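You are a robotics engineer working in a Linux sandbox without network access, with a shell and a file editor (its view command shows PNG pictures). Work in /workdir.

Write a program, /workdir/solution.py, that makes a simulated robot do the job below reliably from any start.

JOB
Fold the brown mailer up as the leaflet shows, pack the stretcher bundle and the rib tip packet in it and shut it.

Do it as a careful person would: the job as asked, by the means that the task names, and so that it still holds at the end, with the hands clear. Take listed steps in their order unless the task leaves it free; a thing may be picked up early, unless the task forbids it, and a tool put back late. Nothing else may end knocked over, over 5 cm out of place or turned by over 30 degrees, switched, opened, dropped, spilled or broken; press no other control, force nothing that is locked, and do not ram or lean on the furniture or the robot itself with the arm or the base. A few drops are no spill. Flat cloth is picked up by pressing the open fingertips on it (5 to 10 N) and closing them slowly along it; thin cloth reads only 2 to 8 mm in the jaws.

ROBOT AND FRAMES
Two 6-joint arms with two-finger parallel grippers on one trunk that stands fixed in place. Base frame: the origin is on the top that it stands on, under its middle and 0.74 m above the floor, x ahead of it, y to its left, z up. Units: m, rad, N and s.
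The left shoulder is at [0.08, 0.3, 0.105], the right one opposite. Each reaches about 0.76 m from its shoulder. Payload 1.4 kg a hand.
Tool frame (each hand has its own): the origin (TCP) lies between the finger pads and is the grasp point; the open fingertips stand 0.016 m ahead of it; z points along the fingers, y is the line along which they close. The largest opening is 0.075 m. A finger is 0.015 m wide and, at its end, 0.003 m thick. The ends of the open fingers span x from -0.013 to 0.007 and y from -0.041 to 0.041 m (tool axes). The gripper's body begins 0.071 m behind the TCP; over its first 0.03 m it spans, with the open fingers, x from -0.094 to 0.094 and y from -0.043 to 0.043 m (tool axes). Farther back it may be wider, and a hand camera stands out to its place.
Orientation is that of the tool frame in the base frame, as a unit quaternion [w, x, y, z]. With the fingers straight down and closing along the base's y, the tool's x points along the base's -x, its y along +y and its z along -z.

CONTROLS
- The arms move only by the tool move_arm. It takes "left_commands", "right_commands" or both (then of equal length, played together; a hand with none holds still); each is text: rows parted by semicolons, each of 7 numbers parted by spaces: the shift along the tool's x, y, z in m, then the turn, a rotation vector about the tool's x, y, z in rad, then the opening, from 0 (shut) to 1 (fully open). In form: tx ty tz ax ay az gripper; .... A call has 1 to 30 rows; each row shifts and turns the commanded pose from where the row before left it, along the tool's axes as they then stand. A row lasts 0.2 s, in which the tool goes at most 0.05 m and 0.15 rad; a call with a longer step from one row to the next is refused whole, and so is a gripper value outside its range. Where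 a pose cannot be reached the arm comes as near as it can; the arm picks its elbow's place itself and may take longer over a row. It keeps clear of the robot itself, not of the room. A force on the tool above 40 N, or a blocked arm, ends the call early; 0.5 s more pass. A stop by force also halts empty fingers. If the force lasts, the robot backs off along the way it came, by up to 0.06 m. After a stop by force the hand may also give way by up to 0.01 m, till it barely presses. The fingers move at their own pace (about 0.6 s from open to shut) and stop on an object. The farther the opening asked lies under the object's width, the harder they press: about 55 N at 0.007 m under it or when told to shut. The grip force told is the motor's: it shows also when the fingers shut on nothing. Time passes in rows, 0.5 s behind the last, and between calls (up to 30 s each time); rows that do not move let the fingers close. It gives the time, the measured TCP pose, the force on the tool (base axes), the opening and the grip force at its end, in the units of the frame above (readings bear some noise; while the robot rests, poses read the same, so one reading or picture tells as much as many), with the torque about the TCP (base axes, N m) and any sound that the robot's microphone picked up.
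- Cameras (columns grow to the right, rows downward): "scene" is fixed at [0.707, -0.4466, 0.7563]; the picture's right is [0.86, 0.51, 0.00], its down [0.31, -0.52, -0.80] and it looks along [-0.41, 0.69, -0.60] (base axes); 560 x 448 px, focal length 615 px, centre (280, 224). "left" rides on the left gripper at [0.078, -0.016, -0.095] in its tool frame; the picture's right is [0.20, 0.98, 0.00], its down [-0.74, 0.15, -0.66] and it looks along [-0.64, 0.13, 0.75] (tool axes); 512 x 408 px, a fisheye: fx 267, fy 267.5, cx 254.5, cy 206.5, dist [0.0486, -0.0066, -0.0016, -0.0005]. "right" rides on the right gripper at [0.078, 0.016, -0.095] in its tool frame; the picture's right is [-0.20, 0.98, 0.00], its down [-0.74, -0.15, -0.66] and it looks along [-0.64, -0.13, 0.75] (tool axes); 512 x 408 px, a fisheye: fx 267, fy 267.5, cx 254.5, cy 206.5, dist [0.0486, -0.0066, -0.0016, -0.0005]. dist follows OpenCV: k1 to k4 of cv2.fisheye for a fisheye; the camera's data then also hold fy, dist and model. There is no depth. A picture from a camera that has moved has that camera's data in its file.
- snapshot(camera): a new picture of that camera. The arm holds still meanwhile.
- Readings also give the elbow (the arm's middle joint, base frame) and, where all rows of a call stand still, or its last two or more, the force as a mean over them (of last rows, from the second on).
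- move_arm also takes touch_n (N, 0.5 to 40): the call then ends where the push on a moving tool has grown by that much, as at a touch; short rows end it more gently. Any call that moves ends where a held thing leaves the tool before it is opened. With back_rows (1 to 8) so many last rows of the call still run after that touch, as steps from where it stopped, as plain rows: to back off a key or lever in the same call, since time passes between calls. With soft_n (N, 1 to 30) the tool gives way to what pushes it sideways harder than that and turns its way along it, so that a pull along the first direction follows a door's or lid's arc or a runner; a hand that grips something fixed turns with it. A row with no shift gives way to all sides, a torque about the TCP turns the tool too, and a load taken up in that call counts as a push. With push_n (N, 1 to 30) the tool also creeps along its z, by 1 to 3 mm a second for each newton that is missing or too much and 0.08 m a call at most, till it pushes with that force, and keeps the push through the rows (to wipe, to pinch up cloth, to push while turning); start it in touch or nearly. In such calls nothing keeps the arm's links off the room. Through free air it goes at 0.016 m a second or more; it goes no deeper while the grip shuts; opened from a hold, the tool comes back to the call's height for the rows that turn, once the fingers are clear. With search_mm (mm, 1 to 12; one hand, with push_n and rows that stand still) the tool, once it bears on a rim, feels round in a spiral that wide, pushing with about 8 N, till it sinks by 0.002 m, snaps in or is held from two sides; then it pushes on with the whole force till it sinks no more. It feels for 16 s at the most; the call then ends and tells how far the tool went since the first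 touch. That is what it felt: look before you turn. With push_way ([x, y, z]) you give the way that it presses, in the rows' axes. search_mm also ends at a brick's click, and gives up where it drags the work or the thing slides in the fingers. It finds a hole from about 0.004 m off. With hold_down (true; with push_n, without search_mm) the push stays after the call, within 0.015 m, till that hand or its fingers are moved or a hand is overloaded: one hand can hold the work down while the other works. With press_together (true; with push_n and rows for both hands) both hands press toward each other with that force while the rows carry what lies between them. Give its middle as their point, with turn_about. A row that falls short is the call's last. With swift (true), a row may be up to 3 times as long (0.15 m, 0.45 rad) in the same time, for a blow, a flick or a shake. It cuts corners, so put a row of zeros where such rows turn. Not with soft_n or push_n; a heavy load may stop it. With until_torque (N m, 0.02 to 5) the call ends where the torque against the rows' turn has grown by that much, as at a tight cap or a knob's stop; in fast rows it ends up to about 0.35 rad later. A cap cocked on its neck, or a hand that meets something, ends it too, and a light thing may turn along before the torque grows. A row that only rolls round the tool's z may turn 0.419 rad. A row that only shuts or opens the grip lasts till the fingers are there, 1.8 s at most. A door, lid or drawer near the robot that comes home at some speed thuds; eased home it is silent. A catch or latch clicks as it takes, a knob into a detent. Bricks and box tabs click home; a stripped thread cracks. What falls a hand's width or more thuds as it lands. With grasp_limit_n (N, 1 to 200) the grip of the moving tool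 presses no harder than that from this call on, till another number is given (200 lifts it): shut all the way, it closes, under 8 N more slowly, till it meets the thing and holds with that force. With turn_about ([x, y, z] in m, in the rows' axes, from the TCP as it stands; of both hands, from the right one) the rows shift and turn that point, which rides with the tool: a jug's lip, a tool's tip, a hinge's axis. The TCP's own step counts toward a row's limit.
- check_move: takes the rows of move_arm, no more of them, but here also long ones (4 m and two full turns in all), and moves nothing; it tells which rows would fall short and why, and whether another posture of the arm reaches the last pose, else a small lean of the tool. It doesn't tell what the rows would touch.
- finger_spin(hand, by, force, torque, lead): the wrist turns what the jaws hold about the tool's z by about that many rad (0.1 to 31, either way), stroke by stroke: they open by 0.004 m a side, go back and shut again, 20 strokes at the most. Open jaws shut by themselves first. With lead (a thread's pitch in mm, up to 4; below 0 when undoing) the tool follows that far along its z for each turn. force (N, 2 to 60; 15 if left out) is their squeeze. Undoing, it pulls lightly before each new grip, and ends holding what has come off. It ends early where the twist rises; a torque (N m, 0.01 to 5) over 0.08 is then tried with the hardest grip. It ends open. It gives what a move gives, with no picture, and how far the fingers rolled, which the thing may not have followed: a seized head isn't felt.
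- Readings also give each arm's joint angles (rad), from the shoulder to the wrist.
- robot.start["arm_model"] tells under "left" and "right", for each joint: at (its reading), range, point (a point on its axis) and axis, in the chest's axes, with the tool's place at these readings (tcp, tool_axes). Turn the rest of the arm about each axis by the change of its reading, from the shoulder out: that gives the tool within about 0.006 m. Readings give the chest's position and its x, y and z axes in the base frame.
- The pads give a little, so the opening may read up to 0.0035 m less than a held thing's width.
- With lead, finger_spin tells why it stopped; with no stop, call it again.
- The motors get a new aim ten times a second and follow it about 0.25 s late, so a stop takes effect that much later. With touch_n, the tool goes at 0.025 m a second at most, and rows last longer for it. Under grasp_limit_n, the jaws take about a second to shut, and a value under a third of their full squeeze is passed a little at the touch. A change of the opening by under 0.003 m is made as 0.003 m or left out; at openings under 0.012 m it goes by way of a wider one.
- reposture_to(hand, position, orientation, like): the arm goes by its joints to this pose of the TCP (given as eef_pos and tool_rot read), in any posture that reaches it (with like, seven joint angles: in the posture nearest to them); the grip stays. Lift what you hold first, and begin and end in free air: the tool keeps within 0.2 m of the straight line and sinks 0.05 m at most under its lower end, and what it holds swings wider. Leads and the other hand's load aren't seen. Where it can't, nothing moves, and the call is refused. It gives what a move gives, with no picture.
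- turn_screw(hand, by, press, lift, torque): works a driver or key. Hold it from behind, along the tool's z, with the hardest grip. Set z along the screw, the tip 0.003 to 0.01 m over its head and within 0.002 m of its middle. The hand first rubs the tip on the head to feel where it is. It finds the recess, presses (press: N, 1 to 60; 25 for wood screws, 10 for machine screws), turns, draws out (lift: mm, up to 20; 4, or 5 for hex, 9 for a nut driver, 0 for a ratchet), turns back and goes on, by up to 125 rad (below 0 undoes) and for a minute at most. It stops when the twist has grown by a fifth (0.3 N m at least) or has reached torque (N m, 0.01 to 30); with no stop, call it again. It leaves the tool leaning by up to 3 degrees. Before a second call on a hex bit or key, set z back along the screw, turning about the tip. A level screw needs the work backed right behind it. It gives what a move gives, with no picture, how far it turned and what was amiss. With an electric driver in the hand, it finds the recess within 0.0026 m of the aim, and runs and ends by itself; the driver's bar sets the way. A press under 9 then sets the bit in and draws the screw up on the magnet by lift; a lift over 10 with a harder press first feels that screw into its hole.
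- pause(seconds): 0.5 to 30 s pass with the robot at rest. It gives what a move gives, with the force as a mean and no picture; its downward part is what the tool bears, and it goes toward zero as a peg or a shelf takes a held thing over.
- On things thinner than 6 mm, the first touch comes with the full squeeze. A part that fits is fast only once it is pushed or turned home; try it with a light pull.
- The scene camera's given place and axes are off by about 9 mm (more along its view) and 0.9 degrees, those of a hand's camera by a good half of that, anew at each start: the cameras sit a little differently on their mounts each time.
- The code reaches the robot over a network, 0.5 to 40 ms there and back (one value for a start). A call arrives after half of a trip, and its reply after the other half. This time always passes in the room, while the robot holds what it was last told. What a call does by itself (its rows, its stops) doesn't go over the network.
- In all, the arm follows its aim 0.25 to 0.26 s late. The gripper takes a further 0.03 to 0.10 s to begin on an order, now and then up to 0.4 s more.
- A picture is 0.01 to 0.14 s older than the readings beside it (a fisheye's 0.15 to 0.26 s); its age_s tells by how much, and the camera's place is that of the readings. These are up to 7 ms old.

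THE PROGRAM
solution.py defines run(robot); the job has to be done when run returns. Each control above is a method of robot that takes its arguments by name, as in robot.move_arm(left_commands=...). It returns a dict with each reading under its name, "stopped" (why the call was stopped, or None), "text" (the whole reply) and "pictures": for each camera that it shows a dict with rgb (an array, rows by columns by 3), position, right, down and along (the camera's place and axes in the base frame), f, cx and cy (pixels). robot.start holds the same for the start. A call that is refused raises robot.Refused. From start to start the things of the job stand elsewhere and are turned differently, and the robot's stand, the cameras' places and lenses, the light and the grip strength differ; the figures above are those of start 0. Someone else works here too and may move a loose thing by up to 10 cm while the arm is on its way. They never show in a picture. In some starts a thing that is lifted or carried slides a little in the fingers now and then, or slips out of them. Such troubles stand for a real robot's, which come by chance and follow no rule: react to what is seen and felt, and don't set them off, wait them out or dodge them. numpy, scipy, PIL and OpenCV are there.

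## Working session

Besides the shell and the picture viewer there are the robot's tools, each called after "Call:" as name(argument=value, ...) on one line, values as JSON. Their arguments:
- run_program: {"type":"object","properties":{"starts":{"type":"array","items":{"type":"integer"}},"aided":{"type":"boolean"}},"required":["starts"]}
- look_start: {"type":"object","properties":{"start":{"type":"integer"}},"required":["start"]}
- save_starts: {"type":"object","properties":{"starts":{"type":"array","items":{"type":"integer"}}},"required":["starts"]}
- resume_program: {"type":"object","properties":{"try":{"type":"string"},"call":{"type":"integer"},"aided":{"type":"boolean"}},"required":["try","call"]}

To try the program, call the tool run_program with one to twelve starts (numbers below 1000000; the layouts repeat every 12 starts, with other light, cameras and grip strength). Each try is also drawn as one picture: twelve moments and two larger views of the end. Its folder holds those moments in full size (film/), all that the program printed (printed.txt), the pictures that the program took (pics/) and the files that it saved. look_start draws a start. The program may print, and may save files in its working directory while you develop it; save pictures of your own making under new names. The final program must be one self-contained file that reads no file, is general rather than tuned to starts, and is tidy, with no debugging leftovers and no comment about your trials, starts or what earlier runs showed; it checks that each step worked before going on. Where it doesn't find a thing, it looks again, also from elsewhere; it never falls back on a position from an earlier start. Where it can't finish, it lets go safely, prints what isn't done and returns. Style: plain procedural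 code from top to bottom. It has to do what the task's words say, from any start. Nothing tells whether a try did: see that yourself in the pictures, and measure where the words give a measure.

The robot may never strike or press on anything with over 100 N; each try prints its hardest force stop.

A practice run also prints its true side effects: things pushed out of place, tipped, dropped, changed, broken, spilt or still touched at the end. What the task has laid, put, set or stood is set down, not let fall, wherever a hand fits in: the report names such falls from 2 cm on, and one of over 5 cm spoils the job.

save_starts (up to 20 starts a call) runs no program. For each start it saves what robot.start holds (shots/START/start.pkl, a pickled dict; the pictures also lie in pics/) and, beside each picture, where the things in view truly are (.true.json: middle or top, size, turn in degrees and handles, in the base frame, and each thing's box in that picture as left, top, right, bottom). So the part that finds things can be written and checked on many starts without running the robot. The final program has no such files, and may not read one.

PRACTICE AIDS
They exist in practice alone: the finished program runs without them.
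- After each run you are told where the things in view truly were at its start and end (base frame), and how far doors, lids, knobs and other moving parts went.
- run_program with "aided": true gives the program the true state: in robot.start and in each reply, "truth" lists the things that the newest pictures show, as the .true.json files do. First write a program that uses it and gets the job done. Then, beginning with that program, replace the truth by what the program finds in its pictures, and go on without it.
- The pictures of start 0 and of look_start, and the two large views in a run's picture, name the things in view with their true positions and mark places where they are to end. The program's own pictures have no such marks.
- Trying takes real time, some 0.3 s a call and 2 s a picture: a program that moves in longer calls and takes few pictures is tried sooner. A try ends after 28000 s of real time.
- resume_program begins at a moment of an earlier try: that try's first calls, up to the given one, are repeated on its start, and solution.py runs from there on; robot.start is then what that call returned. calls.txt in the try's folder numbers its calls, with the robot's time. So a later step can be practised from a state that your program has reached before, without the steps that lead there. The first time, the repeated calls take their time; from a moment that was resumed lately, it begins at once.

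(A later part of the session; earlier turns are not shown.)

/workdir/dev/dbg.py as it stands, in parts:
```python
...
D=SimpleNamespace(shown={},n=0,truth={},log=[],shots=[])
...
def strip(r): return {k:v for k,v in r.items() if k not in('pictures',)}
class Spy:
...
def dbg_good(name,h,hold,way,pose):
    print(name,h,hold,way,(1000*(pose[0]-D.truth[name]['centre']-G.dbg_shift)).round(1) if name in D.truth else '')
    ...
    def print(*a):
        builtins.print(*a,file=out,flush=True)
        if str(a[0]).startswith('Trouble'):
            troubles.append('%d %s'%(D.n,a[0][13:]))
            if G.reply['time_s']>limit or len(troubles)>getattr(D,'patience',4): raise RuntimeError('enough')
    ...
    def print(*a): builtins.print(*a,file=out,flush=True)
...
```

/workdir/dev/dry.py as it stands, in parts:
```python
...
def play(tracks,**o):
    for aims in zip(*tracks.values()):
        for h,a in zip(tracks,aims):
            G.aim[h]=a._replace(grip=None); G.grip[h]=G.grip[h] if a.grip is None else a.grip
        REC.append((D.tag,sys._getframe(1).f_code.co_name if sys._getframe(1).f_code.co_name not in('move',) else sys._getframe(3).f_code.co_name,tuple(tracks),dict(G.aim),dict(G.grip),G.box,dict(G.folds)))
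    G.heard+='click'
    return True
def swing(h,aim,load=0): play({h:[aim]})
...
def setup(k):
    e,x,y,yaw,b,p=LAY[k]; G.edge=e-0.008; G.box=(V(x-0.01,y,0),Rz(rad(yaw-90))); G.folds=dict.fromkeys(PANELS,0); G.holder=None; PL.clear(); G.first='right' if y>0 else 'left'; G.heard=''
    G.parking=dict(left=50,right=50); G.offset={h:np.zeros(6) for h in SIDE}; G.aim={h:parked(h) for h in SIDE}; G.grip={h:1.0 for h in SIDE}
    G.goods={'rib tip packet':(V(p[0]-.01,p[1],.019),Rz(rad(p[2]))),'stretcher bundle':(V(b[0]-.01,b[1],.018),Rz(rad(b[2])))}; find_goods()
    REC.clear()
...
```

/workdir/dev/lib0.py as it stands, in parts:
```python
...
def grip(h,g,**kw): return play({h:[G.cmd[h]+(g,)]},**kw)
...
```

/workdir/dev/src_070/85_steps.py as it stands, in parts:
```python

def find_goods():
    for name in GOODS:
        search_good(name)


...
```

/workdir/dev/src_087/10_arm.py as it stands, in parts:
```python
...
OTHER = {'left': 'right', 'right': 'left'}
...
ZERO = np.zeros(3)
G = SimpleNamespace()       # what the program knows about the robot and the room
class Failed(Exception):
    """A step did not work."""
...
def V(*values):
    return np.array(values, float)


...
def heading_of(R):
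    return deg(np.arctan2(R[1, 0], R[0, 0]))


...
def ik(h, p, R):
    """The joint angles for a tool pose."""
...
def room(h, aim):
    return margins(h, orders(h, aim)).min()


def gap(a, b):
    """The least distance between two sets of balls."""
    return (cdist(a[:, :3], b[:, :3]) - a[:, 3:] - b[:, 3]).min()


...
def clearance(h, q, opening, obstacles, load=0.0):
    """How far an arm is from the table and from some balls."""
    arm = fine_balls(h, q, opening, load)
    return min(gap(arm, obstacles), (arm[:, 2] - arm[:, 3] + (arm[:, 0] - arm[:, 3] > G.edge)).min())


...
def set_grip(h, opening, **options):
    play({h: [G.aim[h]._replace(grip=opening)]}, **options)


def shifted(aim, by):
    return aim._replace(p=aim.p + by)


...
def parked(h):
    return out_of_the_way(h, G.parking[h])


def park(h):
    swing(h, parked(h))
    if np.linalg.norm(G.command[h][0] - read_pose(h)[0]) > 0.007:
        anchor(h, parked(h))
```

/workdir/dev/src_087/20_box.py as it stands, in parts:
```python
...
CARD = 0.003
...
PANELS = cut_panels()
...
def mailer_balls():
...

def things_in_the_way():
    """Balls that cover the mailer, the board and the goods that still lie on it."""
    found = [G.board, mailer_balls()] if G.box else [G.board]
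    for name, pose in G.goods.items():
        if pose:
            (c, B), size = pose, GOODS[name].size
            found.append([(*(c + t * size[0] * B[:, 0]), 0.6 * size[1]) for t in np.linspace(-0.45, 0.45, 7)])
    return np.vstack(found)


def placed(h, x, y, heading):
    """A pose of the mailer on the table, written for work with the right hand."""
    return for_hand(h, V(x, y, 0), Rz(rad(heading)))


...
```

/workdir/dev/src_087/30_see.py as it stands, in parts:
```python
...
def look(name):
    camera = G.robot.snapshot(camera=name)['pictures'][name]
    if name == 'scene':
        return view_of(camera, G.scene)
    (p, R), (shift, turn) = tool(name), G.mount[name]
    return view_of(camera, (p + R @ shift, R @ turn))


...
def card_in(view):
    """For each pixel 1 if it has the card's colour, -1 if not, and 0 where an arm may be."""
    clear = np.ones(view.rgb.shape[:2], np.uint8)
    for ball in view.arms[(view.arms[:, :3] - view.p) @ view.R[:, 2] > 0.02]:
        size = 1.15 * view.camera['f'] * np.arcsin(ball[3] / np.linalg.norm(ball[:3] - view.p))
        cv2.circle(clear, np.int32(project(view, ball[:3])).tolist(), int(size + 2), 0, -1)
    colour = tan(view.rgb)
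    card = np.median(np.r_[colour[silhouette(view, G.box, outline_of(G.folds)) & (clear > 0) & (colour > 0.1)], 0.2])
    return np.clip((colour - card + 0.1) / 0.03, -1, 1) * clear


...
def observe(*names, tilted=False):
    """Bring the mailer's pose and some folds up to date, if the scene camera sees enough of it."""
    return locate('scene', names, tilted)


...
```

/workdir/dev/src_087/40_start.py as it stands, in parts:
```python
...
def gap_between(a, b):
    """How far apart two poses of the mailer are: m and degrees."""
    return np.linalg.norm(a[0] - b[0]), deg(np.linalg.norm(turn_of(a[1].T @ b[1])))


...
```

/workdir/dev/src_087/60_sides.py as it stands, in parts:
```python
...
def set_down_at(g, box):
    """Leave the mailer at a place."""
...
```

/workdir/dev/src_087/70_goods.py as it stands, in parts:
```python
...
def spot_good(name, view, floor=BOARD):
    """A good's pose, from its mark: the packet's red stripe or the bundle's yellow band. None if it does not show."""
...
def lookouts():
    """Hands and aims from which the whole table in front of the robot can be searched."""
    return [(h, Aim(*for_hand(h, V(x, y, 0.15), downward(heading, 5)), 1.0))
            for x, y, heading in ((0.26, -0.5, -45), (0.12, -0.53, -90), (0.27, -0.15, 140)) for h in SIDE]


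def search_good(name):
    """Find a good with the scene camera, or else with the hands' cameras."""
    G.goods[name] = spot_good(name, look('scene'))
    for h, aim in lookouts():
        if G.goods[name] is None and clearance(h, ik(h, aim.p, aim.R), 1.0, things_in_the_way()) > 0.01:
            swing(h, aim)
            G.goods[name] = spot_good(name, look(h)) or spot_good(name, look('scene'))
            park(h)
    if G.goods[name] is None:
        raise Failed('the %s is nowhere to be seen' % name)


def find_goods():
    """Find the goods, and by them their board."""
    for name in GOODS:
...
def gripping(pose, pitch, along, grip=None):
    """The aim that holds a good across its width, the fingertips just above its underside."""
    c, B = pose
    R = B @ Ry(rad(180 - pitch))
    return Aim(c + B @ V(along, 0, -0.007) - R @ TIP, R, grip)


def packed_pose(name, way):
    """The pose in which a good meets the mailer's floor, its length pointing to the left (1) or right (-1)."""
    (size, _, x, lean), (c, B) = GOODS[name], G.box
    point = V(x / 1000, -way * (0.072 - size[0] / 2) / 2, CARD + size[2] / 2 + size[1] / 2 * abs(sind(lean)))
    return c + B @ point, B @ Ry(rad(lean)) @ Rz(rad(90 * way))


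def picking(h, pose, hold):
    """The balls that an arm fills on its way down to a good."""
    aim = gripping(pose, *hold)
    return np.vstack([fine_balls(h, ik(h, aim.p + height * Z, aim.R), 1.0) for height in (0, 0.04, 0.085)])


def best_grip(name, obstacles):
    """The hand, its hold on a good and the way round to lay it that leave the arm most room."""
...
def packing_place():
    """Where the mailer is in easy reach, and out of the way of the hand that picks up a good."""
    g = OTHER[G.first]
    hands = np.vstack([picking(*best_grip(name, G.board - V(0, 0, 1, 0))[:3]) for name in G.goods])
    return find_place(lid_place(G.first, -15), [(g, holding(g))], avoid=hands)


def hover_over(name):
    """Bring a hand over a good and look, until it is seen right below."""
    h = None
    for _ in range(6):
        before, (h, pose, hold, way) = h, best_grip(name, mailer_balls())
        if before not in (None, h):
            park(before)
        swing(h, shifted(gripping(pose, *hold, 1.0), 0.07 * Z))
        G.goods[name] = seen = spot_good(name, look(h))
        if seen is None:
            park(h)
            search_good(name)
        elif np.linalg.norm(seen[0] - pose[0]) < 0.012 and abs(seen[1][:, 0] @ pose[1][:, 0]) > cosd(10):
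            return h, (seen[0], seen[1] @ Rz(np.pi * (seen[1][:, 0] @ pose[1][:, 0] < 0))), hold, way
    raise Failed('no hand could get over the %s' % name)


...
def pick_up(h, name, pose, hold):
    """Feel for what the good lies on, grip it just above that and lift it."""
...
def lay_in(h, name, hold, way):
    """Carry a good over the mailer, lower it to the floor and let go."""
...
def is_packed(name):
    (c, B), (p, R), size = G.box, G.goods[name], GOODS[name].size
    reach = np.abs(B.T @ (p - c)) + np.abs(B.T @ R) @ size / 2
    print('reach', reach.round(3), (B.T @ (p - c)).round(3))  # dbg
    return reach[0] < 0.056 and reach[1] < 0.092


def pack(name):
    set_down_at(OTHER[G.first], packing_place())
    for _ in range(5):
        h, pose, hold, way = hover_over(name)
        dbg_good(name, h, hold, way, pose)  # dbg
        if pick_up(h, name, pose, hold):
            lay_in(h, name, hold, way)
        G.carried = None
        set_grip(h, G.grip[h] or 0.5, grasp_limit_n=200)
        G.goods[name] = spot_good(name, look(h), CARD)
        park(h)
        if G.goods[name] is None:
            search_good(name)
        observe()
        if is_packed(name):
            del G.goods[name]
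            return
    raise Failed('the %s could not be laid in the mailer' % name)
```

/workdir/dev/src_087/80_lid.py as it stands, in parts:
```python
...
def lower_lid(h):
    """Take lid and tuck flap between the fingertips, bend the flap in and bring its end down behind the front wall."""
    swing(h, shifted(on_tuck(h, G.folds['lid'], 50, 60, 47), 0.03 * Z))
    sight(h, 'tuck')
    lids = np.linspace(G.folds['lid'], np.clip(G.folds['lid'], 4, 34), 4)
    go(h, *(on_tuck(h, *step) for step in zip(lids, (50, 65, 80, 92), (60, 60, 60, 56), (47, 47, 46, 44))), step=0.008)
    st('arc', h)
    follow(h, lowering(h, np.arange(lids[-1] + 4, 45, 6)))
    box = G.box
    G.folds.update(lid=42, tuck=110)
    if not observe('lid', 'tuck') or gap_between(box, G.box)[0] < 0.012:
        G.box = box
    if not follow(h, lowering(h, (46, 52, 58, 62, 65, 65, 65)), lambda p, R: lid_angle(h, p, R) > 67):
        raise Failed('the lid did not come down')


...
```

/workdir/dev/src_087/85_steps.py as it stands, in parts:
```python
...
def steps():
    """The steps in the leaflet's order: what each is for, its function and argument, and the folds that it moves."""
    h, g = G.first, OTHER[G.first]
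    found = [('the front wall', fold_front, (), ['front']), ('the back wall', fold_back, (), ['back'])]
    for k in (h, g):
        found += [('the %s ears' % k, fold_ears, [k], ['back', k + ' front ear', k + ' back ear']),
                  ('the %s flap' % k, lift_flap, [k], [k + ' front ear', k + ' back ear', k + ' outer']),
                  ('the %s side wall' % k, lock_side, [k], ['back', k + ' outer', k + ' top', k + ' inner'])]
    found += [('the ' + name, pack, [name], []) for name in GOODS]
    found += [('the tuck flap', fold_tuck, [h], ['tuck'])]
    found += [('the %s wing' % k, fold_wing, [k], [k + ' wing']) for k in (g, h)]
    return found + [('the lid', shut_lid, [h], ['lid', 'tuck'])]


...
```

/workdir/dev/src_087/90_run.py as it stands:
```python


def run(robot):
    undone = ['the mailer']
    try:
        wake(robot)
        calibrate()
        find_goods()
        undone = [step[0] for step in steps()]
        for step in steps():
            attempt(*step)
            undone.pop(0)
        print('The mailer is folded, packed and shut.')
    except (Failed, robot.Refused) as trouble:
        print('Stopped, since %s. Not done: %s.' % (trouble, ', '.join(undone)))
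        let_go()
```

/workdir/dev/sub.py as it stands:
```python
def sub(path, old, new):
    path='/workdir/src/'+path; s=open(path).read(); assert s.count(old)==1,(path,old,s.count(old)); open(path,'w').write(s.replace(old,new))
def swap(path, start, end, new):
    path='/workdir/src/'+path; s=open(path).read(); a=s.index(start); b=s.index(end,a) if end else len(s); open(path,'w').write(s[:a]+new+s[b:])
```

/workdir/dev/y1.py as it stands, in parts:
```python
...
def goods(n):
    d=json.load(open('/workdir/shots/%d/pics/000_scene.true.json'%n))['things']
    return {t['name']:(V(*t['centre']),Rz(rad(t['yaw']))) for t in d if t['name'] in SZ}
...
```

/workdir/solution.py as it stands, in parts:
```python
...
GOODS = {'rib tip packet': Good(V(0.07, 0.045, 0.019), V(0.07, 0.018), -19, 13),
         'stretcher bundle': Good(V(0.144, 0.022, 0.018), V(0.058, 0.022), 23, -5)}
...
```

View /workdir/pics/m.png

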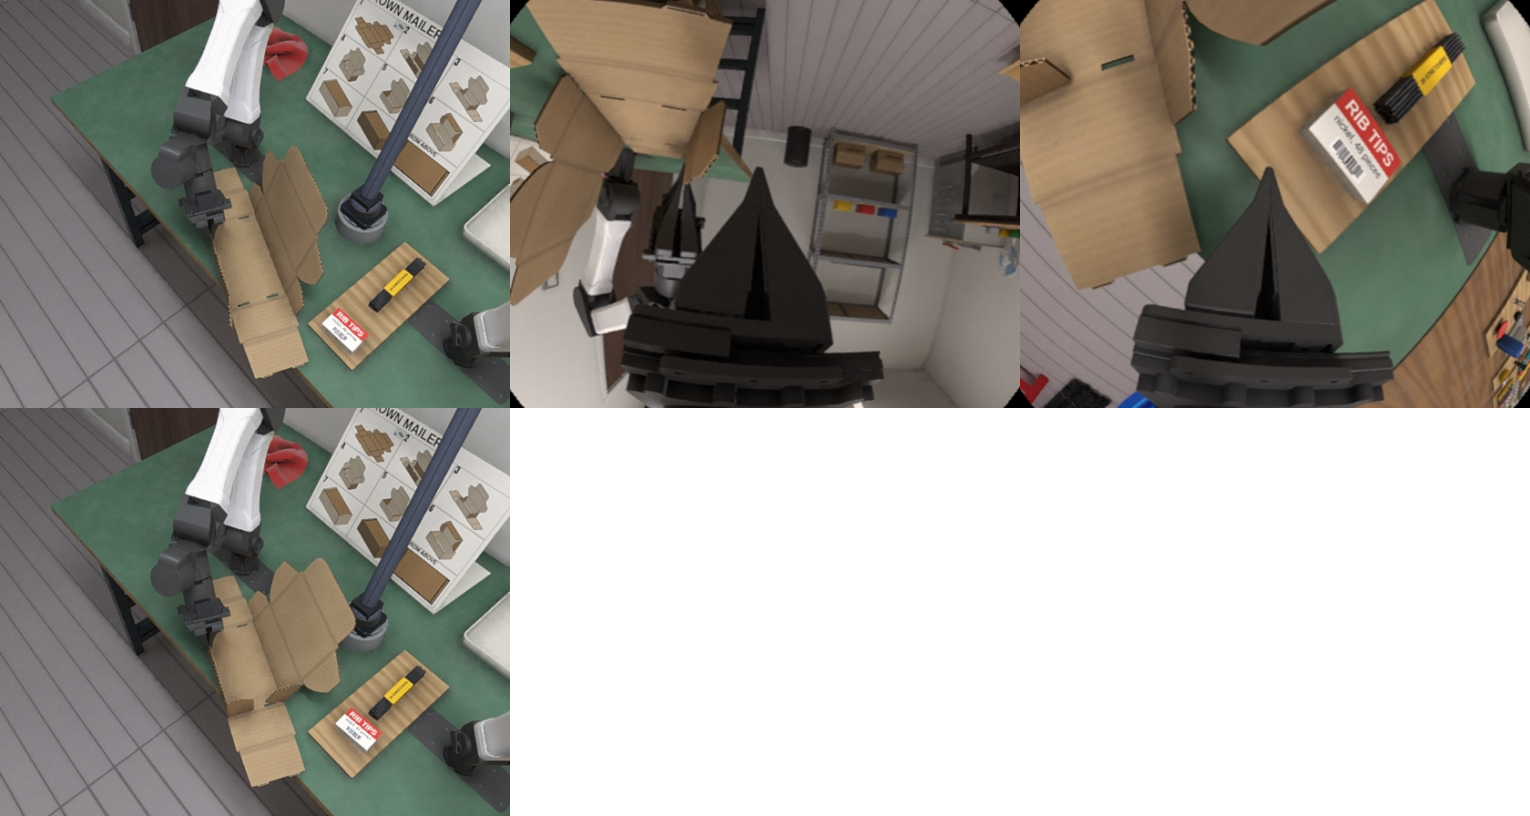

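```bash
cd /workdir; cat > dev/c10.py <<'E'
import sys,re,glob
tot=0
for pat in sys.argv[1:]:
  for f in sorted(glob.glob('/workdir/runs/%s*/log.txt'%pat)):
    step=''
    for l in open(f):
        if '== ' in l: step=l.split('== ')[1][:2]
        m=re.match(r' +(\d+) ([SLR]) (\d+)/(\d+) m([\d.]+) moved (\d+) err \[(.*?)\] (\S+)(.*)',l)
        if 'NOT FOUND' in l: print(f.split('/')[-2],'after',step,l.strip())
        if m:
            tot+=1; e=[int(v) for v in m[7].split()]
            big=[x for x in re.findall(r'[A-Za-z]+[+-]\d+',m[9]) if abs(int(re.search(r'[+-]\d+',x)[0]))>22]
            if m[2]=='S' and (max(map(abs,e))>8 or abs(float(m[8]))>3) or max(map(abs,e))>14 or big: print(f.split('/')[-2],'after',step,l.strip()[:130])
print(tot)
E
python3 dev/c10.py 087
```

```text
087_start168 after 4  164 S 185/255 m0.02 moved 10 err [ 8  0 -3] 3.2
087_start168 after 4  176 S 223/249 m0.02 moved 8 err [10 -2  0] 2.1 Lbe+5
087_start168 after 5  178 S 210/253 m0.02 moved 6 err [10 -1  0] 2.7
087_start168 after 5  187 S 192/229 m0.03 moved 4 err [ 9 -3  0] 1.5
087_start168 after 6  189 S 185/228 m0.03 moved 9 err [ 9 -4  0] 1.4
087_start168 after 6  206 S 215/293 m0.02 moved 7 err [10  1  0] 1.5
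087_start168 after 7  213 S 190/235 m0.01 moved 3 err [10  4  0] 2.3
087_start168 after 7  217 S 243/319 m0.02 moved 1 err [9 3 0] 2.2
087_start168 after 7  236 S 238/326 m0.05 moved 5 err [10  3  0] 2.4
087_start168 after 8  254 S 243/331 m0.07 moved 4 err [9 3 0] 2.5
087_start168 after 9  273 S 266/360 m0.07 moved 4 err [9 2 0] 2.1
087_start168 after 11 296 S 205/245 m0.09 moved 15 err [ 9  1 -2] 2.2
087_start168 after 11 304 S 256/271 m0.09 moved 8 err [9 1 0] 2.6
087_start170 after 3  141 S 325/424 m0.02 moved 8 err [9 3 0] 3.3
087_start170 after 3  146 S 393/492 m0.02 moved 1 err [10  4  0] 3.4
087_start170 after 3  152 S 350/457 m0.01 moved 6 err [9 3 0] 2.8
087_start170 after 3  172 S 342/388 m0.02 moved 9 err [9 1 0] 2.9
087_start170 after 4  178 S 259/335 m0.02 moved 10 err [ 8  1 -3] 3.2
087_start170 after 4  190 S 275/323 m0.03 moved 6 err [11  0  0] 2.7
087_start170 after 5  192 S 275/329 m0.03 moved 3 err [10  1  0] 3.2
087_start170 after 5  201 S 272/323 m0.05 moved 6 err [10  0  0] 2.2
087_start170 after 6  203 S 236/279 m0.05 moved 4 err [11 -1  0] 2.1
087_start170 after 6  221 S 355/394 m0.02 moved 8 err [11  0  0] 2.8
087_start170 after 7  228 S 263/297 m0.03 moved 5 err [9 1 0] 3.1
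087_start170 after 7  232 S 342/391 m0.02 moved 3 err [9 1 0] 2.9
087_start170 after 7  249 S 344/392 m0.05 moved 2 err [9 1 0] 2.8
087_start170 after 8  267 S 315/396 m0.07 moved 7 err [10  1  0] 2.7
087_start170 after 9  286 S 365/425 m0.08 moved 6 err [10  0  0] 2.7
087_start170 after 10 292 S 280/335 m0.07 moved 9 err [9 2 0] 2.1
087_start170 after 10 300 S 294/336 m0.05 moved 5 err [10  1  0] 2.1 Llw+4
087_start170 after 11 309 S 259/305 m0.11 moved 15 err [9 0 0] 2.6
087_start170 after 11 317 S 310/348 m0.10 moved 8 err [9 0 0] 3.3 Rlw+4
087_start170 after 12 350 S 425/441 m0.03 moved 17 err [9 2 0] 1.7 l-7
087_start173 after 12 344 S 280/335 m0.07 moved 18 err [17 -2  0] 3.0
087_start173 after 12 348 S 335/392 m0.06 moved 0 err [17 -2  0] 3.2
087_start173 after 12 359 S 193/212 m0.04 moved 14 err [15 -2  0] 3.9 lt-4
087_start175 after 9  330 R 157/192 m0.02 moved 17 err [ 1 19  0] -0.8 lt+18 dq [-0.  -0.2 -0.2 -0.5  0.   0.7]
087_start176 after 2  154 S 329/389 m0.02 moved 4 err [6 1 0] 3.3
087_start176 after 3  156 S 266/331 m0.01 moved 10 err [10  4  0] 2.9
087_start176 after 3  161 S 338/404 m0.02 moved 1 err [10  3  0] 2.6
087_start176 after 3  186 S 298/374 m0.02 moved 6 err [10  2  0] 2.6
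087_start176 after 4  192 S 234/308 m0.03 moved 13 err [ 8  2 -3] 3.9
087_start176 after 4  204 S 264/316 m0.04 moved 3 err [11  1  0] 2.8 Lbe+6
087_start176 after 5  206 S 242/314 m0.04 moved 3 err [11  2  0] 3.3
087_start176 after 5  215 S 233/308 m0.04 moved 6 err [11  0  0] 2.4
087_start176 after 6  217 S 269/332 m0.05 moved 3 err [11  0  0] 2.6
087_start176 after 6  237 S 302/382 m0.02 moved 2 err [12  3  0] 2.7
087_start176 after 7  244 S 256/304 m0.02 moved 2 err [10  2  0] 1.8
087_start176 after 7  248 S 301/383 m0.02 moved 1 err [10  1  0] 2.1
087_start176 after 7  267 S 316/399 m0.05 moved 9 err [10  3  0] 2.3
087_start176 after 8  287 S 304/383 m0.05 moved 5 err [10  2  0] 2.7
087_start176 after 9  307 S 366/411 m0.06 moved 3 err [10  1  0] 2.2
087_start176 after 10 313 S 245/283 m0.08 moved 8 err [11  1  0] 2.1
087_start176 after 10 321 S 263/288 m0.07 moved 14 err [10  3  0] 2.0
087_start176 after 11 330 S 299/325 m0.08 moved 15 err [10  3  0] 1.9
087_start176 after 11 338 S 341/352 m0.08 moved 7 err [10  2  0] 2.8
087_start176 after 12 340 S 322/355 m0.07 moved 9 err [10  1  0] 2.4
087_start176 after 12 344 S 360/426 m0.06 moved 1 err [9 1 0] 2.2
087_start176 after 12 355 S 246/294 m0.05 moved 6 err [9 2 0] 2.4 l+4 lt-8
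087_start176 after 12 371 S 315/347 m0.02 moved 6 err [9 2 0] 2.3
087_start178 after 12 364 S 140/180 m0.13 moved 150 err [-12 147   0] 6.9 l-60 lt-113
087_start179 after 12 339 S 195/202 m0.08 moved 6 err [3 0 0] 0.7 l+5 lt-26
687
```

```bash
cd /workdir/dev
python3 - <<'E'
from sub import *
sub('20_box.py','''def things_in_the_way():
    """Balls that cover the mailer, the board and the goods that still lie on it."""
    found = [G.board, mailer_balls()] if G.box else [G.board]
    for name, pose in G.goods.items():
        if pose:
            (c, B), size = pose, GOODS[name].size
            found.append([(*(c + t * size[0] * B[:, 0]), 0.6 * size[1]) for t in np.linspace(-0.45, 0.45, 7)])
    return np.vstack(found)
''','''def good_balls(name):
    (c, B), size = G.goods[name], GOODS[name].size
    return np.array([(*(c + t * size[0] * B[:, 0]), 0.6 * size[1]) for t in np.linspace(-0.45, 0.45, 7)])


def things_in_the_way():
    """Balls that cover the mailer, the board and the goods that still lie on it."""
    found = [G.board, mailer_balls()] if G.box else [G.board]
    return np.vstack(found + [good_balls(name) for name in G.goods if G.goods[name]])
''')
sub('30_see.py','''    """For each pixel 1 if it has the card's colour, -1 if not, and 0 where an arm may be."""
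    clear = np.ones(view.rgb.shape[:2], np.uint8)
    for ball in view.arms[(view.arms[:, :3] - view.p) @ view.R[:, 2] > 0.02]:''','''    """For each pixel 1 if it has the card's colour, -1 if not, and 0 where an arm or the wooden board may be."""
    clear, others = np.ones(view.rgb.shape[:2], np.uint8), np.vstack([view.arms, G.board * [1, 1, 1, 1.5]])
    for ball in others[(others[:, :3] - view.p) @ view.R[:, 2] > 0.02]:''')
sub('80_lid.py',"gap_between(box, G.box)[0] < 0.012:","not 0.012 < gap_between(box, G.box)[0] < 0.05:")
E
cat sub.py; cat c4.py; cat dry.py
```

```text
def sub(path, old, new):
    path='/workdir/src/'+path; s=open(path).read(); assert s.count(old)==1,(path,old,s.count(old)); open(path,'w').write(s.replace(old,new))
def swap(path, start, end, new):
    path='/workdir/src/'+path; s=open(path).read(); a=s.index(start); b=s.index(end,a) if end else len(s); open(path,'w').write(s[:a]+new+s[b:])
import sys
from N import *
import N
ims=[]
for a in sys.argv[1:]:
    run,n=a.split(':'); L=load(run); s=[s for s in L['shots'] if s['n']==int(n)][0]; restore(s)
    G.robot=SimpleNamespace(snapshot=lambda camera:dict(pictures={camera:s['camera']}))
    f=N._locate(*s['obs']); h=s['name']
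    if h in SIDE and f: G.offset[h]=G.offset[h]+f.offset
    ims.append(overlay(look(h),G.box,f.folds if f else G.folds,1.5))
    if f: print(a,{k:round(v) for k,v in f.folds.items() if k in('lid','tuck','back')},{k:round(v) for k,v in true_folds().items() if k in('lid','tuck','back')})
sheet(ims,2,size=(612,768))
"""dry run of the steps on each layout: reach, arm-arm gap, gap to the goods board"""
import sys
from N import *
import N
LAY={0:(.405,.257,.204,52,(.125,.55,-177),(.268,.552,94)),1:(.305,.209,-.174,92,(.059,.146,-179),(.202,.144,92)),2:(.355,.21,.158,59,(.123,.602,104),(.154,.462,15)),
3:(.355,.202,.228,82,(.144,.534,-124),(.228,.649,147)),4:(.355,.231,.214,75,(.092,.596,126),(.172,.478,37)),5:(.308,.166,.118,87,(.071,.634,77),(.034,.496,-12)),
6:(.358,.213,.127,96,(.155,.599,43),(.048,.504,-46)),7:(.358,.179,.129,113,(.109,.504,-178),(.252,.505,93)),8:(.405,.236,.198,77,(.196,.577,160),(.329,.523,71)),
9:(.405,.242,.159,69,(.211,.468,-124),(.296,.584,147)),10:(.355,.238,-.134,110,(.125,.153,-172),(.267,.168,99)),11:(.355,.242,.194,78,(.154,.603,115),(.21,.471,26))}
REC=[]
def play(tracks,**o):
    for aims in zip(*tracks.values()):
        for h,a in zip(tracks,aims):
            G.aim[h]=a._replace(grip=None); G.grip[h]=G.grip[h] if a.grip is None else a.grip
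        REC.append((D.tag,sys._getframe(1).f_code.co_name if sys._getframe(1).f_code.co_name not in('move',) else sys._getframe(3).f_code.co_name,tuple(tracks),dict(G.aim),dict(G.grip),G.box,dict(G.folds)))
    G.heard+='click'
    return True
def swing(h,aim,load=0): play({h:[aim]})
N.play=play; N.swing=swing; N.park=lambda h:swing(h,parked(h)); N.tool=lambda h:G.aim[h][:2]; N.width=lambda h:0.075*G.grip[h] or 0.007; N.observe=lambda *a,**k:None; N.look=lambda n:None; N.sight=N.check_pinch=N.search_good=N.find_mailer=lambda *a,**k:None; N.follow=lambda h,aims,*a:N.go(h,*aims) or True; G.robot=SimpleNamespace(pause=lambda **k:{'left_gripper_force':0,'right_gripper_force':0}); N.drag_to_edge=lambda:setattr(G,'box',N.edge_place()); N.st=lambda *a:None; N.print=lambda *a,**k:PL.append('%s %d,%d,%d:%d'%(D.tag[4:],*a[1][:2],a[2],a[3])) if 'place' in a[0] and (a[3] or a[2]) else None; PL=[]
def board(k):
    b,p=LAY[k][4:]; B=Rz(rad(b[2])); c=V(b[0],b[1],0)-0.045*B[:,0]-V(0.01,0,0); return c,B
def setup(k):
    e,x,y,yaw,b,p=LAY[k]; G.edge=e-0.008; G.box=(V(x-0.01,y,0),Rz(rad(yaw-90))); G.folds=dict.fromkeys(PANELS,0); G.holder=None; PL.clear(); G.first='right' if y>0 else 'left'; G.heard=''
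    G.parking=dict(left=50,right=50); G.offset={h:np.zeros(6) for h in SIDE}; G.aim={h:parked(h) for h in SIDE}; G.grip={h:1.0 for h in SIDE}
    G.goods={'rib tip packet':(V(p[0]-.01,p[1],.019),Rz(rad(p[2]))),'stretcher bundle':(V(b[0]-.01,b[1],.018),Rz(rad(b[2])))}; find_goods()
    REC.clear()
def board_balls(k,goods):
    c,B=board(k); g=np.stack(np.meshgrid(np.linspace(-.13,.13,27),np.linspace(-.05,.05,11),0.004),-1).reshape(-1,3)
    out=[np.column_stack([c+g@B.T,np.full(len(g),.005)])]
    for n,(p,R) in goods.items():
        s=GOODS[n].size; g=np.stack(np.meshgrid(np.linspace(-s[0]/2+.005,s[0]/2-.005,14),np.linspace(-s[1]/2+.005,s[1]/2-.005,4),.004),-1).reshape(-1,3)
        out.append(np.column_stack([p+g@R.T,np.full(len(g),.005)]))
    return np.vstack(out)
def run_layout(k,steps=None,detail=False):
    setup(k); goods=dict(G.goods)
    tags=[]
    for n,step,args,_ in N.steps():
        D.tag=n; tags.append(n)
        if step is N.pack:
            name=args[0]; g=OTHER[G.first]
            set_down_at(g, find_place(lid_place(G.first, -15), [(g, holding(g))]))
            h,pose,hold,way=best_grip(name)
            for a in (gripping(pose,*hold,.6),gripping(packed_pose(name,way),*hold)): play({h:[shifted(a,0.085*Z),a]})
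            swing(h,parked(h)); del G.goods[name]; continue
        try: step(*args)
        except Failed as e: print('fail',n,e)
    out={}
    for tag,fn,hands,aims,grips,box,folds in REC:
        o=out.setdefault(tag,[(9,''),(9,''),(9,''),9]); G.box,G.folds=box,folds
        packed=tags.index(tag)>=8
        bb=board_balls(k,{} if packed else goods)
        for h in hands:
            o[0]=min(o[0],(room(h,aims[h]),h[0]+':'+fn))
            if tag[4:] not in GOODS:
                e=G.edge; G.edge=-9; o[2]=min(o[2],(clearance(h,ik(h,aims[h].p,aims[h].R),grips[h],bb),h[0]+':'+fn)); G.edge=e
        o[1]=min(o[1],(apart(aims['left'],aims['right']),fn))
        P=panel_poses(box,folds); pts=rim_in_room(P,slice(None))[0]
        if not detail or 1: o[3]=min(o[3],(cdist(pts[::3],bb[:,:3]).min()-0.0065))
    return out
if __name__=='__main__':
    for k in map(int,sys.argv[2:]):
        lim=float(sys.argv[1]); s=''
        for tag,o in run_layout(k).items():
            t=' '.join('%s %.0f(%s)'%(n,1000*v[0],v[1]) for n,v in zip(('room','apart','hand-board'),o[:3]) if 1000*v[0]<lim*(1 if n=='room' else 0.6))+(' box-board %.0f'%(1000*o[3]) if 1000*o[3]<lim*.6 else '')
            if t: s+='\n   '+tag+': '+t
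        print('layout',k,'edge',LAY[k][0],s,'\n   places:',PL)
```

```bash
cd /workdir/dev; python3 - <<'E'
from sub import *
sub('20_box.py',"found + [good_balls(name) for name in G.goods if G.goods[name]])","found + [good_balls(name) for name in G.goods])")
swap('70_goods.py','def search_good','def find_goods','''def search_good(name):
    """Find a good with the scene camera, or else with the hands' cameras."""
    seen = spot_good(name, look('scene'))
    for h, aim in lookouts():
        if not seen and clearance(h, ik(h, aim.p, aim.R), 1.0, things_in_the_way()) > 0.01:
            swing(h, aim)
            seen = spot_good(name, look(h)) or spot_good(name, look('scene'))
            park(h)
    if not seen:
        raise Failed('the %s is nowhere to be seen' % name)
    G.goods[name] = seen


''')
sub('70_goods.py','''        G.goods[name] = seen = spot_good(name, look(h))
        if seen is None:
''','''        seen = spot_good(name, look(h))
        G.goods[name] = seen or pose
        if not seen:
''')
swap('70_goods.py','def pack(name)','','''def finger_room(name):
    """How much room the other good leaves for the open fingers beside this one, up to what they need."""
    (c, B), reach = G.goods[name], GOODS[name].size[1] / 2 + 0.016
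    fingers = np.array([(*(c + side * reach * B[:, 1]), 0.004) for side in (-1, 1)])
    return min([0.004] + [gap(fingers, good_balls(other)) for other in G.goods if other != name])


def pack_good():
    """Pack one more good: the packet first, unless the bundle lies in the fingers' way."""
    view = look('scene')
    G.goods = {name: spot_good(name, view) or pose for name, pose in G.goods.items()}
    set_down_at(OTHER[G.first], packing_place())
    for _ in range(5):
        name = max(G.goods, key=finger_room)
        h, pose, hold, way = hover_over(name)
        dbg_good(name, h, hold, way, pose)  # dbg
        if name == max(G.goods, key=finger_room) and pick_up(h, name, pose, hold):
            lay_in(h, name, hold, way)
        G.carried = None
        set_grip(h, G.grip[h] or 0.5, grasp_limit_n=200)
        seen = spot_good(name, look(h), CARD)
        G.goods[name] = seen or pose
        park(h)
        if not seen:
            search_good(name)
        observe()
        if is_packed(name):
            del G.goods[name]
            return
    raise Failed('the %s could not be laid in the mailer' % name)
''')
sub('85_steps.py',"[('the ' + name, pack, [name], []) for name in GOODS]","[('the %s good' % which, pack_good, (), []) for which in ('first', 'second')]")
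sub('90_run.py',"except (Failed, robot.Refused) as trouble:","except Exception as trouble:")
E
cat > c3.py <<'E'
from dry import *
import N
def show(k,shift=ZERO):
    setup(k); G.folds={n:0 if 'wing' in n or n in('lid','tuck','bottom') else 90 for n in PANELS}
    G.box=placed(OTHER[G.first],0.26,0.03,15); s=''
    c,B=G.goods['rib tip packet']; G.goods['rib tip packet']=c+shift,B
    for _ in range(2):
        D.tag='the x'; PL.clear(); G.box=packing_place(); name=max(G.goods,key=finger_room); h,pose,hold,way=best_grip(name,mailer_balls())
        aims=gripping(pose,*hold),gripping(packed_pose(name,way),*hold)
        s+=' | %s fr%d box %d,%d,%d %s %s way %d room %s gap %d'%(name[:3],1000*finger_room(name),*(1000*G.box[0][:2]),heading_of(G.box[1]),h[0],hold,way,[round(1000*room(h,shifted(a,z*Z))) for a in aims for z in(0,.085)],1000*gap(picking(h,pose,hold),mailer_balls()))
        del G.goods[name]
    print(k,s)
for k in range(12): show(k)
show(1,V(-.03,.005,0)); show(10,V(-.03,0,0))
E
python3 c3.py
```

```text
0  | rib fr4 box 270,0,-14 l (20, 0) way -1 room [129, 128, 138, 57] gap 255 | str fr4 box 270,0,-14 l (12, 0) way -1 room [60, 50, 180, 105] gap 262
1  | rib fr4 box 222,-30,24 r (20, 0) way 1 room [83, 83, 131, 56] gap 13 | str fr4 box 242,-30,19 l (20, 0) way -1 room [13, 13, 143, 143] gap 26
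2  | rib fr4 box 270,0,-14 l (10, 0) way -1 room [19, 19, 105, 25] gap 238 | str fr4 box 270,0,-14 l (12, 0) way -1 room [98, 98, 180, 105] gap 287
3  | rib fr4 box 270,0,-14 l (20, 0) way -1 room [131, 50, 138, 57] gap 307 | str fr4 box 270,0,-14 l (12, 0) way -1 room [31, 31, 180, 105] gap 252
4  | rib fr4 box 270,0,-14 l (10, 0) way -1 room [2, 2, 105, 25] gap 245 | str fr4 box 270,0,-14 l (12, 0) way -1 room [110, 104, 180, 105] gap 284
5  | rib fr4 box 245,0,-14 l (20, 0) way -1 room [54, 54, 150, 69] gap 191 | str fr4 box 245,0,-14 l (12, 0) way -1 room [116, 110, 155, 111] gap 298
6  | rib fr4 box 270,0,-14 l (10, 0) way -1 room [23, 23, 105, 25] gap 222 | str fr4 box 270,0,-14 l (12, 0) way -1 room [110, 108, 180, 105] gap 286
7  | rib fr4 box 270,0,-14 l (20, 0) way -1 room [90, 90, 138, 57] gap 210 | str fr4 box 270,0,-14 l (12, 0) way -1 room [67, 67, 180, 105] gap 233
8  | rib fr4 box 270,0,-14 l (20, 0) way -1 room [130, 130, 138, 57] gap 232 | str fr4 box 270,0,-14 l (12, 0) way -1 room [108, 58, 180, 105] gap 282
9  | rib fr4 box 270,0,-14 l (20, 0) way -1 room [133, 52, 138, 57] gap 291 | str fr4 box 270,0,-14 l (12, 0) way -1 room [-2, -2, 180, 105] gap 215
10  | rib fr4 box 280,-50,19 l (10, 0) way -1 room [67, 67, 142, 61] gap 25 | str fr4 box 280,-10,0 l (12, 0) way -1 room [16, 16, 186, 106] gap 19
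11  | rib fr4 box 270,0,-14 l (10, 0) way -1 room [19, 19, 105, 25] gap 255 | str fr4 box 270,0,-14 l (12, 0) way -1 room [127, 102, 180, 105] gap 289
1  | str fr4 box 242,-90,34 l (20, 0) way -1 room [13, 13, 123, 123] gap 63 | rib fr4 box 242,-90,34 r (20, 0) way 1 room [59, 59, 106, 22] gap 20
10  | str fr4 box 280,-90,19 l (12, 0) way -1 room [16, 16, 148, 63] gap 50 | rib fr4 box 250,-20,24 l (10, 0) way -1 room [37, 37, 137, 89] gap 23
```

```bash
cd /workdir; for i in 168 169 170 171 172 173 174 175 176 177 178 179; do echo -n "$i: "; grep "== " runs/087_start$i/log.txt | awk '{printf "%s ", $1-p; p=$1}'; echo -n " | drags $(grep -c '^drag' runs/087_start$i/log.txt) squeezes $(grep -c squeezed runs/087_start$i/log.txt) opened $(grep -c opened runs/087_start$i/log.txt) stops $(grep -c stopped runs/087_start$i/log.txt) reach $(grep -c '! .*reach' runs/087_start$i/log.txt)"; echo; done; grep -h "^  !" runs/087_start*/log.txt | grep -v heard | cut -c1-150; sed -n '/== 0/,/== 1 /p' runs/087_start178/log.txt | cut -c1-200;  sed -n '/== 12/,/== 13/p' runs/087_start168/log.txt | cut -c1-170
```

```text
168: 48 26 23 18 11 32 18 11 19 30 18 19 14 17 41 2  | drags 2 squeezes 2 opened 2 stops 1 reach 0
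169: 49 52 35 18 11 31 19 11 22  | drags 4 squeezes 2 opened 2 stops 2 reach 0
170: 47 40 23 18 11 33 18 11 20 28 18 19 14 17 33 2  | drags 3 squeezes 2 opened 2 stops 0 reach 0
171: 62 64 23 19 11 33 19 11 27 29 29 19 14 17 33 2  | drags 5 squeezes 3 opened 3 stops 2 reach 0
172: 48 52 23 18 11 31 18 11 20 28 18 20 14 17 32 2  | drags 4 squeezes 2 opened 2 stops 0 reach 0
173: 48 53 24 19 11 38 19 11 20 29 20 19 14 17 33 2  | drags 4 squeezes 5 opened 2 stops 1 reach 0
174: 48 39 23 19 12 31 18 11 22 30 17 19 14 17 34 2  | drags 3 squeezes 3 opened 2 stops 0 reach 0
175: 50 52 23 18 11 49 19 11 27 30 33 19 14 17 33 2  | drags 4 squeezes 7 opened 5 stops 1 reach 0
176: 48 52 23 19 12 32 18 11 22 30 20 20 14 17 33 2  | drags 4 squeezes 2 opened 2 stops 1 reach 0
177: 48 79 23 19 11 32 18 12 20 33 18 19 14 17 32 2  | drags 6 squeezes 2 opened 2 stops 0 reach 0
178: 48 38 44 18 11 31 18 11 20 28 17 31 14 17 33 2  | drags 3 squeezes 2 opened 2 stops 0 reach 0
179: 47 38 23 18 11 40 18 11 20 28 18 19 14 17 33 2  | drags 3 squeezes 4 opened 3 stops 0 reach 0
  ! 145 stopped stopped in row 1 (right hand): the held thing left the tool; the commanded pose is now the measured one
  ! 106 stopped stopped in row 13 (right hand): the held thing left the tool; the commanded pose is now the measured one
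  ! 234 stopped stopped in row 1 (right hand): the held thing left the tool; the commanded pose is now the measured one
  ! 198 stopped stopped in row 1 (right hand): the held thing left the tool; the commanded pose is now the measured one
  ! 305 stopped stopped in row 5 (left hand): the held thing left the tool; the commanded pose is now the measured one
  ! 364 stopped stopped in row 2 (right hand): the held thing left the tool; the commanded pose is now the measured one
  ! 299 stopped stopped in row 5 (left hand): the held thing left the tool; the commanded pose is now the measured one
  ! 223 stopped stopped in row 1 (left hand): the held thing left the tool; the commanded pose is now the measured one
86 == 0 the front wall done t=228 box 279,-142,0 th 0 |fw=89? Lfe=-14? Rfe=-14
   88 R 153/181 m0.01 moved 0 err [-1 -1  0] 0.3  dq [-0.  -0.1 -0.1 -0.2 -0.2 -0. ]
89 before pinch box 279,-142,0 th 0 | | r tip [58  5 37] err [3 0 6] 1deg w38.1
   place [  0. -40.   0.] 14 -50
   place [30. 20.  0.] -5 -46
   place [ 10. -40.   0.] 14 -51
   place [20.  0.  0.] -5 -22
   place [ 10. -40.   0.] 14 -51
91 raised box 330,-150,52 th -16 pitch 0 roll 21 |Rbe=2 Row=10 Rwt=5 Riw=4 | r tip [103 -33  86] err [ 1 -3 -3] 2deg w2.4
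   92 S 298/324 m0.01 moved 4 err [ 1 -1  1] -0.3 
   95 L 368/475 m0.02 moved 1 err [0 1 1] 0.7  dq [ 0.  -0.  -0.1 -0.   0.  -0.7]
96 before pinch box 333,-154,51 th -16 pitch -0 roll 21 | | l tip [-95 109  -4] err [-5  1 -6] 1deg w37.2
99 down box 298,-164,0 th 2 |bw=42 Lbe=4 Llw=8 | l tip [-143   46  -40] err [-9  9 -3] 12deg w2.7 | r tip [ 27  -7 -15] err [ 2 -2  6] 4deg w2.4
Trouble with the back wall: the left hand is held back.
99 FAILED box 298,-164,0 th 2 |fw=88 bw=42 Lfe=-13 Lbe=4 Llw=8 Rfe=-13 Rwt=5? Riw=4? | l tip [-80 120  32] err [-4 12  1] 12deg w2.7 | r tip [55  0 36] err [ 0 -5  5] 4deg w2.4
   108 S 355/427 m0.01 moved 15 err [ 0 -2  0] 0.3 
   110 R 145/169 m0.01 moved 1 err [ 0 -1  0] 0.9  dq [-0.1 -0.  -0.  -0.1  0.1  0.1]
111 before pinch box 309,-152,0 th 0 |bw=19 | r tip [57  3 36] err [ 2 -2  5] 1deg w37.5
   place [  0. -40.   0.] 14 -50
   place [30. 20.  0.] -5 -46
   place [ 10. -40.   0.] 14 -51
   place [20.  0.  0.] -5 -22
   place [ 10. -40.   0.] 14 -51
113 raised box 333,-148,54 th -16 pitch 0 roll 22 |Row=12 Rwt=6 Riw=5 | r tip [ 74 -23  86] err [ 3 -3 -3] 2deg w2.4
   114 S 293/324 m0.01 moved 3 err [ 0 -2 -1] -0.5 
   117 L 373/441 m0.02 moved 1 err [-1 -2 -1] 0.4  dq [-0.  -0.  -0.1 -0.2 -0.1 -0.4]
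118 before pinch box 337,-154,52 th -15 pitch -1 roll 22 |fw=91 | l tip [-93 109   8] err [-5  1 -6] 1deg w37.2
120 down box 305,-165,0 th 4 |bw=48 l=-2 Llw=6 | l tip [-139   44  -36] err [-3  7  3] 5deg w2.4 | r tip [ 30  -8 -15] err [ 7 -1  5] 2deg w2.4
125 fold box 314,-170,4 th 8 pitch 5 roll -0 |fw=88 bw=143 Lbe=-10 Llw=-4 | l tip [-11 104  32] err [11 -3 13] 6deg w2.4
   130 S 319/410 m0.01 moved 13 err [ 1 -1  0] 0.1 
130 == 1 the back wall done t=369 box 307,-173,0 th 8 |fw=88 bw=75 Lfe=-13? Rfe=-14
304 == 12 the right wing done t=729 box 276,0,0 th 13 |fw=91 bw=89 lt=59? Lfe=90 Lbe=90? Low=90 Lwt=81 Liw=98 Llw=89 Rfe=90 Rbe=90? Row=90 Rwt=82 Riw=98 Rlw=89?
   place [0. 0. 0.] 0 0
   306 S 307/329 m0.07 moved 5 err [8 0 0] 2.3 
   310 S 348/385 m0.08 moved 1 err [8 1 0] 2.2 
   313 R 162/192 m0.00 moved 4 err [5 4 0] 0.6  dq [-0.1 -0.2 -0.2 -0.6  0.   0. ]
314 arc box 264,30,0 th -4 |l=6 lt=85 | r tip [-28 -12 159] err [-1  2  5] 2deg w55.9
315 follow [0. 0. 0.] box 264,30,0 th -4 |l=11 lt=97 | r tip [-12 -15 148] err [ 2  0 -3] 2deg w52.0
316 follow [-1.1 -0.9  1.2] box 264,30,0 th -4 |l=15 lt=100 | r tip [ -6 -16 144] err [ 0 -1 -1] 2deg w52.0
317 follow [-1.1 -0.8  1.3] box 264,30,0 th -4 |l=21 lt=102 | r tip [  1 -16 137] err [ 0 -1  0] 2deg w52.0
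318 follow [-1.1 -0.7  1.3] box 264,30,0 th -4 |l=27 lt=104 | r tip [  8 -15 129] err [0 0 0] 2deg w52.0
319 follow [-1.2 -0.7  1.4] box 264,30,0 th -4 |l=34 | r tip [ 14 -15 121] err [1 0 0] 2deg w52.0
320 follow [-1.3 -0.6  1.5] box 264,30,0 th -4 |l=40 lt=107 | r tip [ 18 -15 113] err [1 0 0] 2deg w52.0
321 follow [-1.5 -0.6  1.6] box 264,30,0 th -4 |l=46 lt=113 | r tip [ 20 -14 105] err [-1  1  1] 1deg w47.6
   322 S 228/242 m0.03 moved 4 err [8 0 0] 2.3 l+6
323 follow [0. 0. 0.] box 264,30,0 th -4 |l=52 lt=110 | r tip [ 24 -15 100] err [ 2  1 -1] 2deg w47.6
   lid angle 55 r 68
324 follow [-0.3 -0.2  0.4] box 261,30,0 th -4 |l=61 lt=108 | r tip [ 25 -15  89] err [ 2  1 -3] 1deg w47.6
   lid angle 62 r 66
325 follow [-0.5 -0.8  1.3] box 251,28,0 th -4 |l=69 | r tip [ 19 -17  78] err [-7 -2 -6] 2deg w47.6
   lid angle 66 r 57
326 follow [ 0.6 -1.4  3. ] box 251,28,0 th -4 |lt=106 | r tip [ 21 -18  79] err [-6 -3  0] 1deg w49.7
   lid angle 65 r 60
327 follow [ 1.4 -0.7  2.6] box 251,28,0 th -4 |fw=88 | r tip [ 21 -17  79] err [-6 -2  5] 1deg w49.7
   lid angle 64 r 62
328 follow [2.2 0.3 1.2] box 251,28,0 th -4 | | r tip [ 23 -17  79] err [-5 -2  5] 1deg w49.4
   lid angle 64 r 63
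329 follow [ 2.7  1.5 -0.3] box 251,29,2 th -4 pitch 2 roll 0 |lt=104 | r tip [ 25 -17  79] err [-3 -2  4] 1deg w49.4
   lid angle 66 r 65
Trouble with the lid: the lid did not come down.
329 FAILED box 251,29,2 th -4 pitch 2 roll 0 |fw=88 bw=91 l=70 lt=104 Lfe=90? Lbe=90? Low=90? Lwt=81 Liw=98 Llw=89 Rfe=90 Rbe=90 Row=90 Rwt=82 Riw=98 Rlw=89 | l tip [-57 
   335 S 342/365 m0.02 moved 12 err [7 1 0] 2.2 lt+8
337 follow [0. 0. 0.] box 251,28,0 th -4 |l=73 | r tip [ 23 -22  73] err [-11  -6  -5] 3deg w58.2
   lid angle 75 r 51
338 follow [1.4 0.7 0.3] box 251,28,0 th -4 |l=86 lt=94 | r tip [ 28 -23  65] err [-12  -7 -14] 5deg w66.3
   lid angle 87 r 49
339 follow [2.3 0.2 2.8] box 259,32,0 th -3 | | r tip [ 39 -19  66] err [-5 -4 -5] 2deg w70.5
   lid angle 89 r 58
340 follow [2.7 0.4 3.4] box 260,32,0 th -2 |l=91 lt=88 | r tip [ 40 -19  63] err [-4 -4 -2] 2deg w70.5
   lid angle 93 r 58
341 follow [3.3 1.4 2.9] box 260,32,0 th -2 | | r tip [ 39 -19  62] err [-4 -4 -3] 2deg w70.5
   lid angle 93 r 58
   345 S 281/305 m0.01 moved 9 err [7 1 0] 2.6 
345 == 13 the lid done t=812 box 260,32,0 th -3 |fw=89? bw=91? l=91? lt=88? Lfe=90? Lbe=90? Low=90 Lwt=81 Liw=98 Llw=89 Rfe=90? Rbe=90? Row=90? Rwt=82? Riw=98? Rlw=89?
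```

```bash
cd /workdir/dev; python3 - <<'E'
s=open('dry.py').read()
a=s.index("        if step is N.pack:"); b=s.index("        try: step(*args)")
s=s[:a]+'''        if step is N.pack_good:
            name=max(G.goods,key=finger_room); set_down_at(OTHER[G.first], packing_place())
            h,pose,hold,way=best_grip(name,mailer_balls())
            for a in (gripping(pose,*hold,.6),gripping(packed_pose(name,way),*hold)): play({h:[shifted(a,0.085*Z),a]})
            swing(h,parked(h)); del G.goods[name]; continue
'''+s[b:]
s=s.replace("if tag[4:] not in GOODS:","if 'good' not in tag:")
open('dry.py','w').write(s)
E
time python3 dry.py 12 0 1 2 5 7 9 10
```

```text
layout 0 edge 0.405  
   places: ['back wall 0,0,0:-5', 'back wall 0,0,0:-5', 'back wall 0,0,0:-5', 'back wall 0,0,0:-5']
layout 1 edge 0.305 
   the right flap: room -1(r:lift_flap)
   the right wing: room 11(r:swing) 
   places: ['front wall 0,-20,0:-20', 'front wall 0,-20,0:-21', 'back wall 10,0,-5:-14', 'back wall 10,0,-5:-14', 'back wall 10,0,-5:-14', 'left ears 10,-20,-10:-32', 'left flap 10,-20,-10:-32', 'right ears 0,-60,-5:-62', 'right flap 0,-60,-5:-62', 'first good 10,-100,10:-116', 'second good 0,-30,5:-32', 'tuck flap 10,-20,-5:-33', 'right wing 10,-20,-5:-33', 'left wing 10,-20,-5:-31']
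layout 2 edge 0.355  
   places: ['back wall 0,0,0:-5', 'back wall 0,0,0:-5', 'back wall 0,0,0:-5', 'back wall 0,0,0:-5']
layout 5 edge 0.308  
   places: ['back wall 10,0,5:-14', 'back wall 10,0,5:-14', 'right flap 10,0,0:-10']
layout 7 edge 0.358  
   places: ['back wall 0,0,0:-5', 'back wall 0,0,0:-5', 'back wall 0,0,0:-5', 'back wall 0,0,0:-5']
layout 9 edge 0.405 
   the second good: room -2(l:run_layout) 
   places: ['front wall 0,-30,0:-30', 'back wall 0,0,0:-5', 'back wall 0,0,0:-5', 'back wall 0,0,0:-5', 'back wall 0,0,0:-5']
layout 10 edge 0.355 
   the back wall: hand-board 5(l:run_layout) 
   places: ['back wall 0,-40,10:-45', 'back wall 20,10,0:-22', 'back wall 0,-40,10:-45', 'back wall 20,10,0:-22', 'back wall 0,-40,10:-45', 'left ears 10,-40,-10:-46', 'left flap 10,-40,-10:-46', 'right ears 0,-40,-5:-41', 'right flap 0,-40,-5:-41', 'first good 0,-30,19:-50', 'second good 10,-10,-19:-42', 'tuck flap 0,-10,0:-10', 'right wing 0,-10,-5:-14', 'left wing 0,-20,0:-20']
real	0m46.948s
user	0m46.913s
sys	0m0.106s
```

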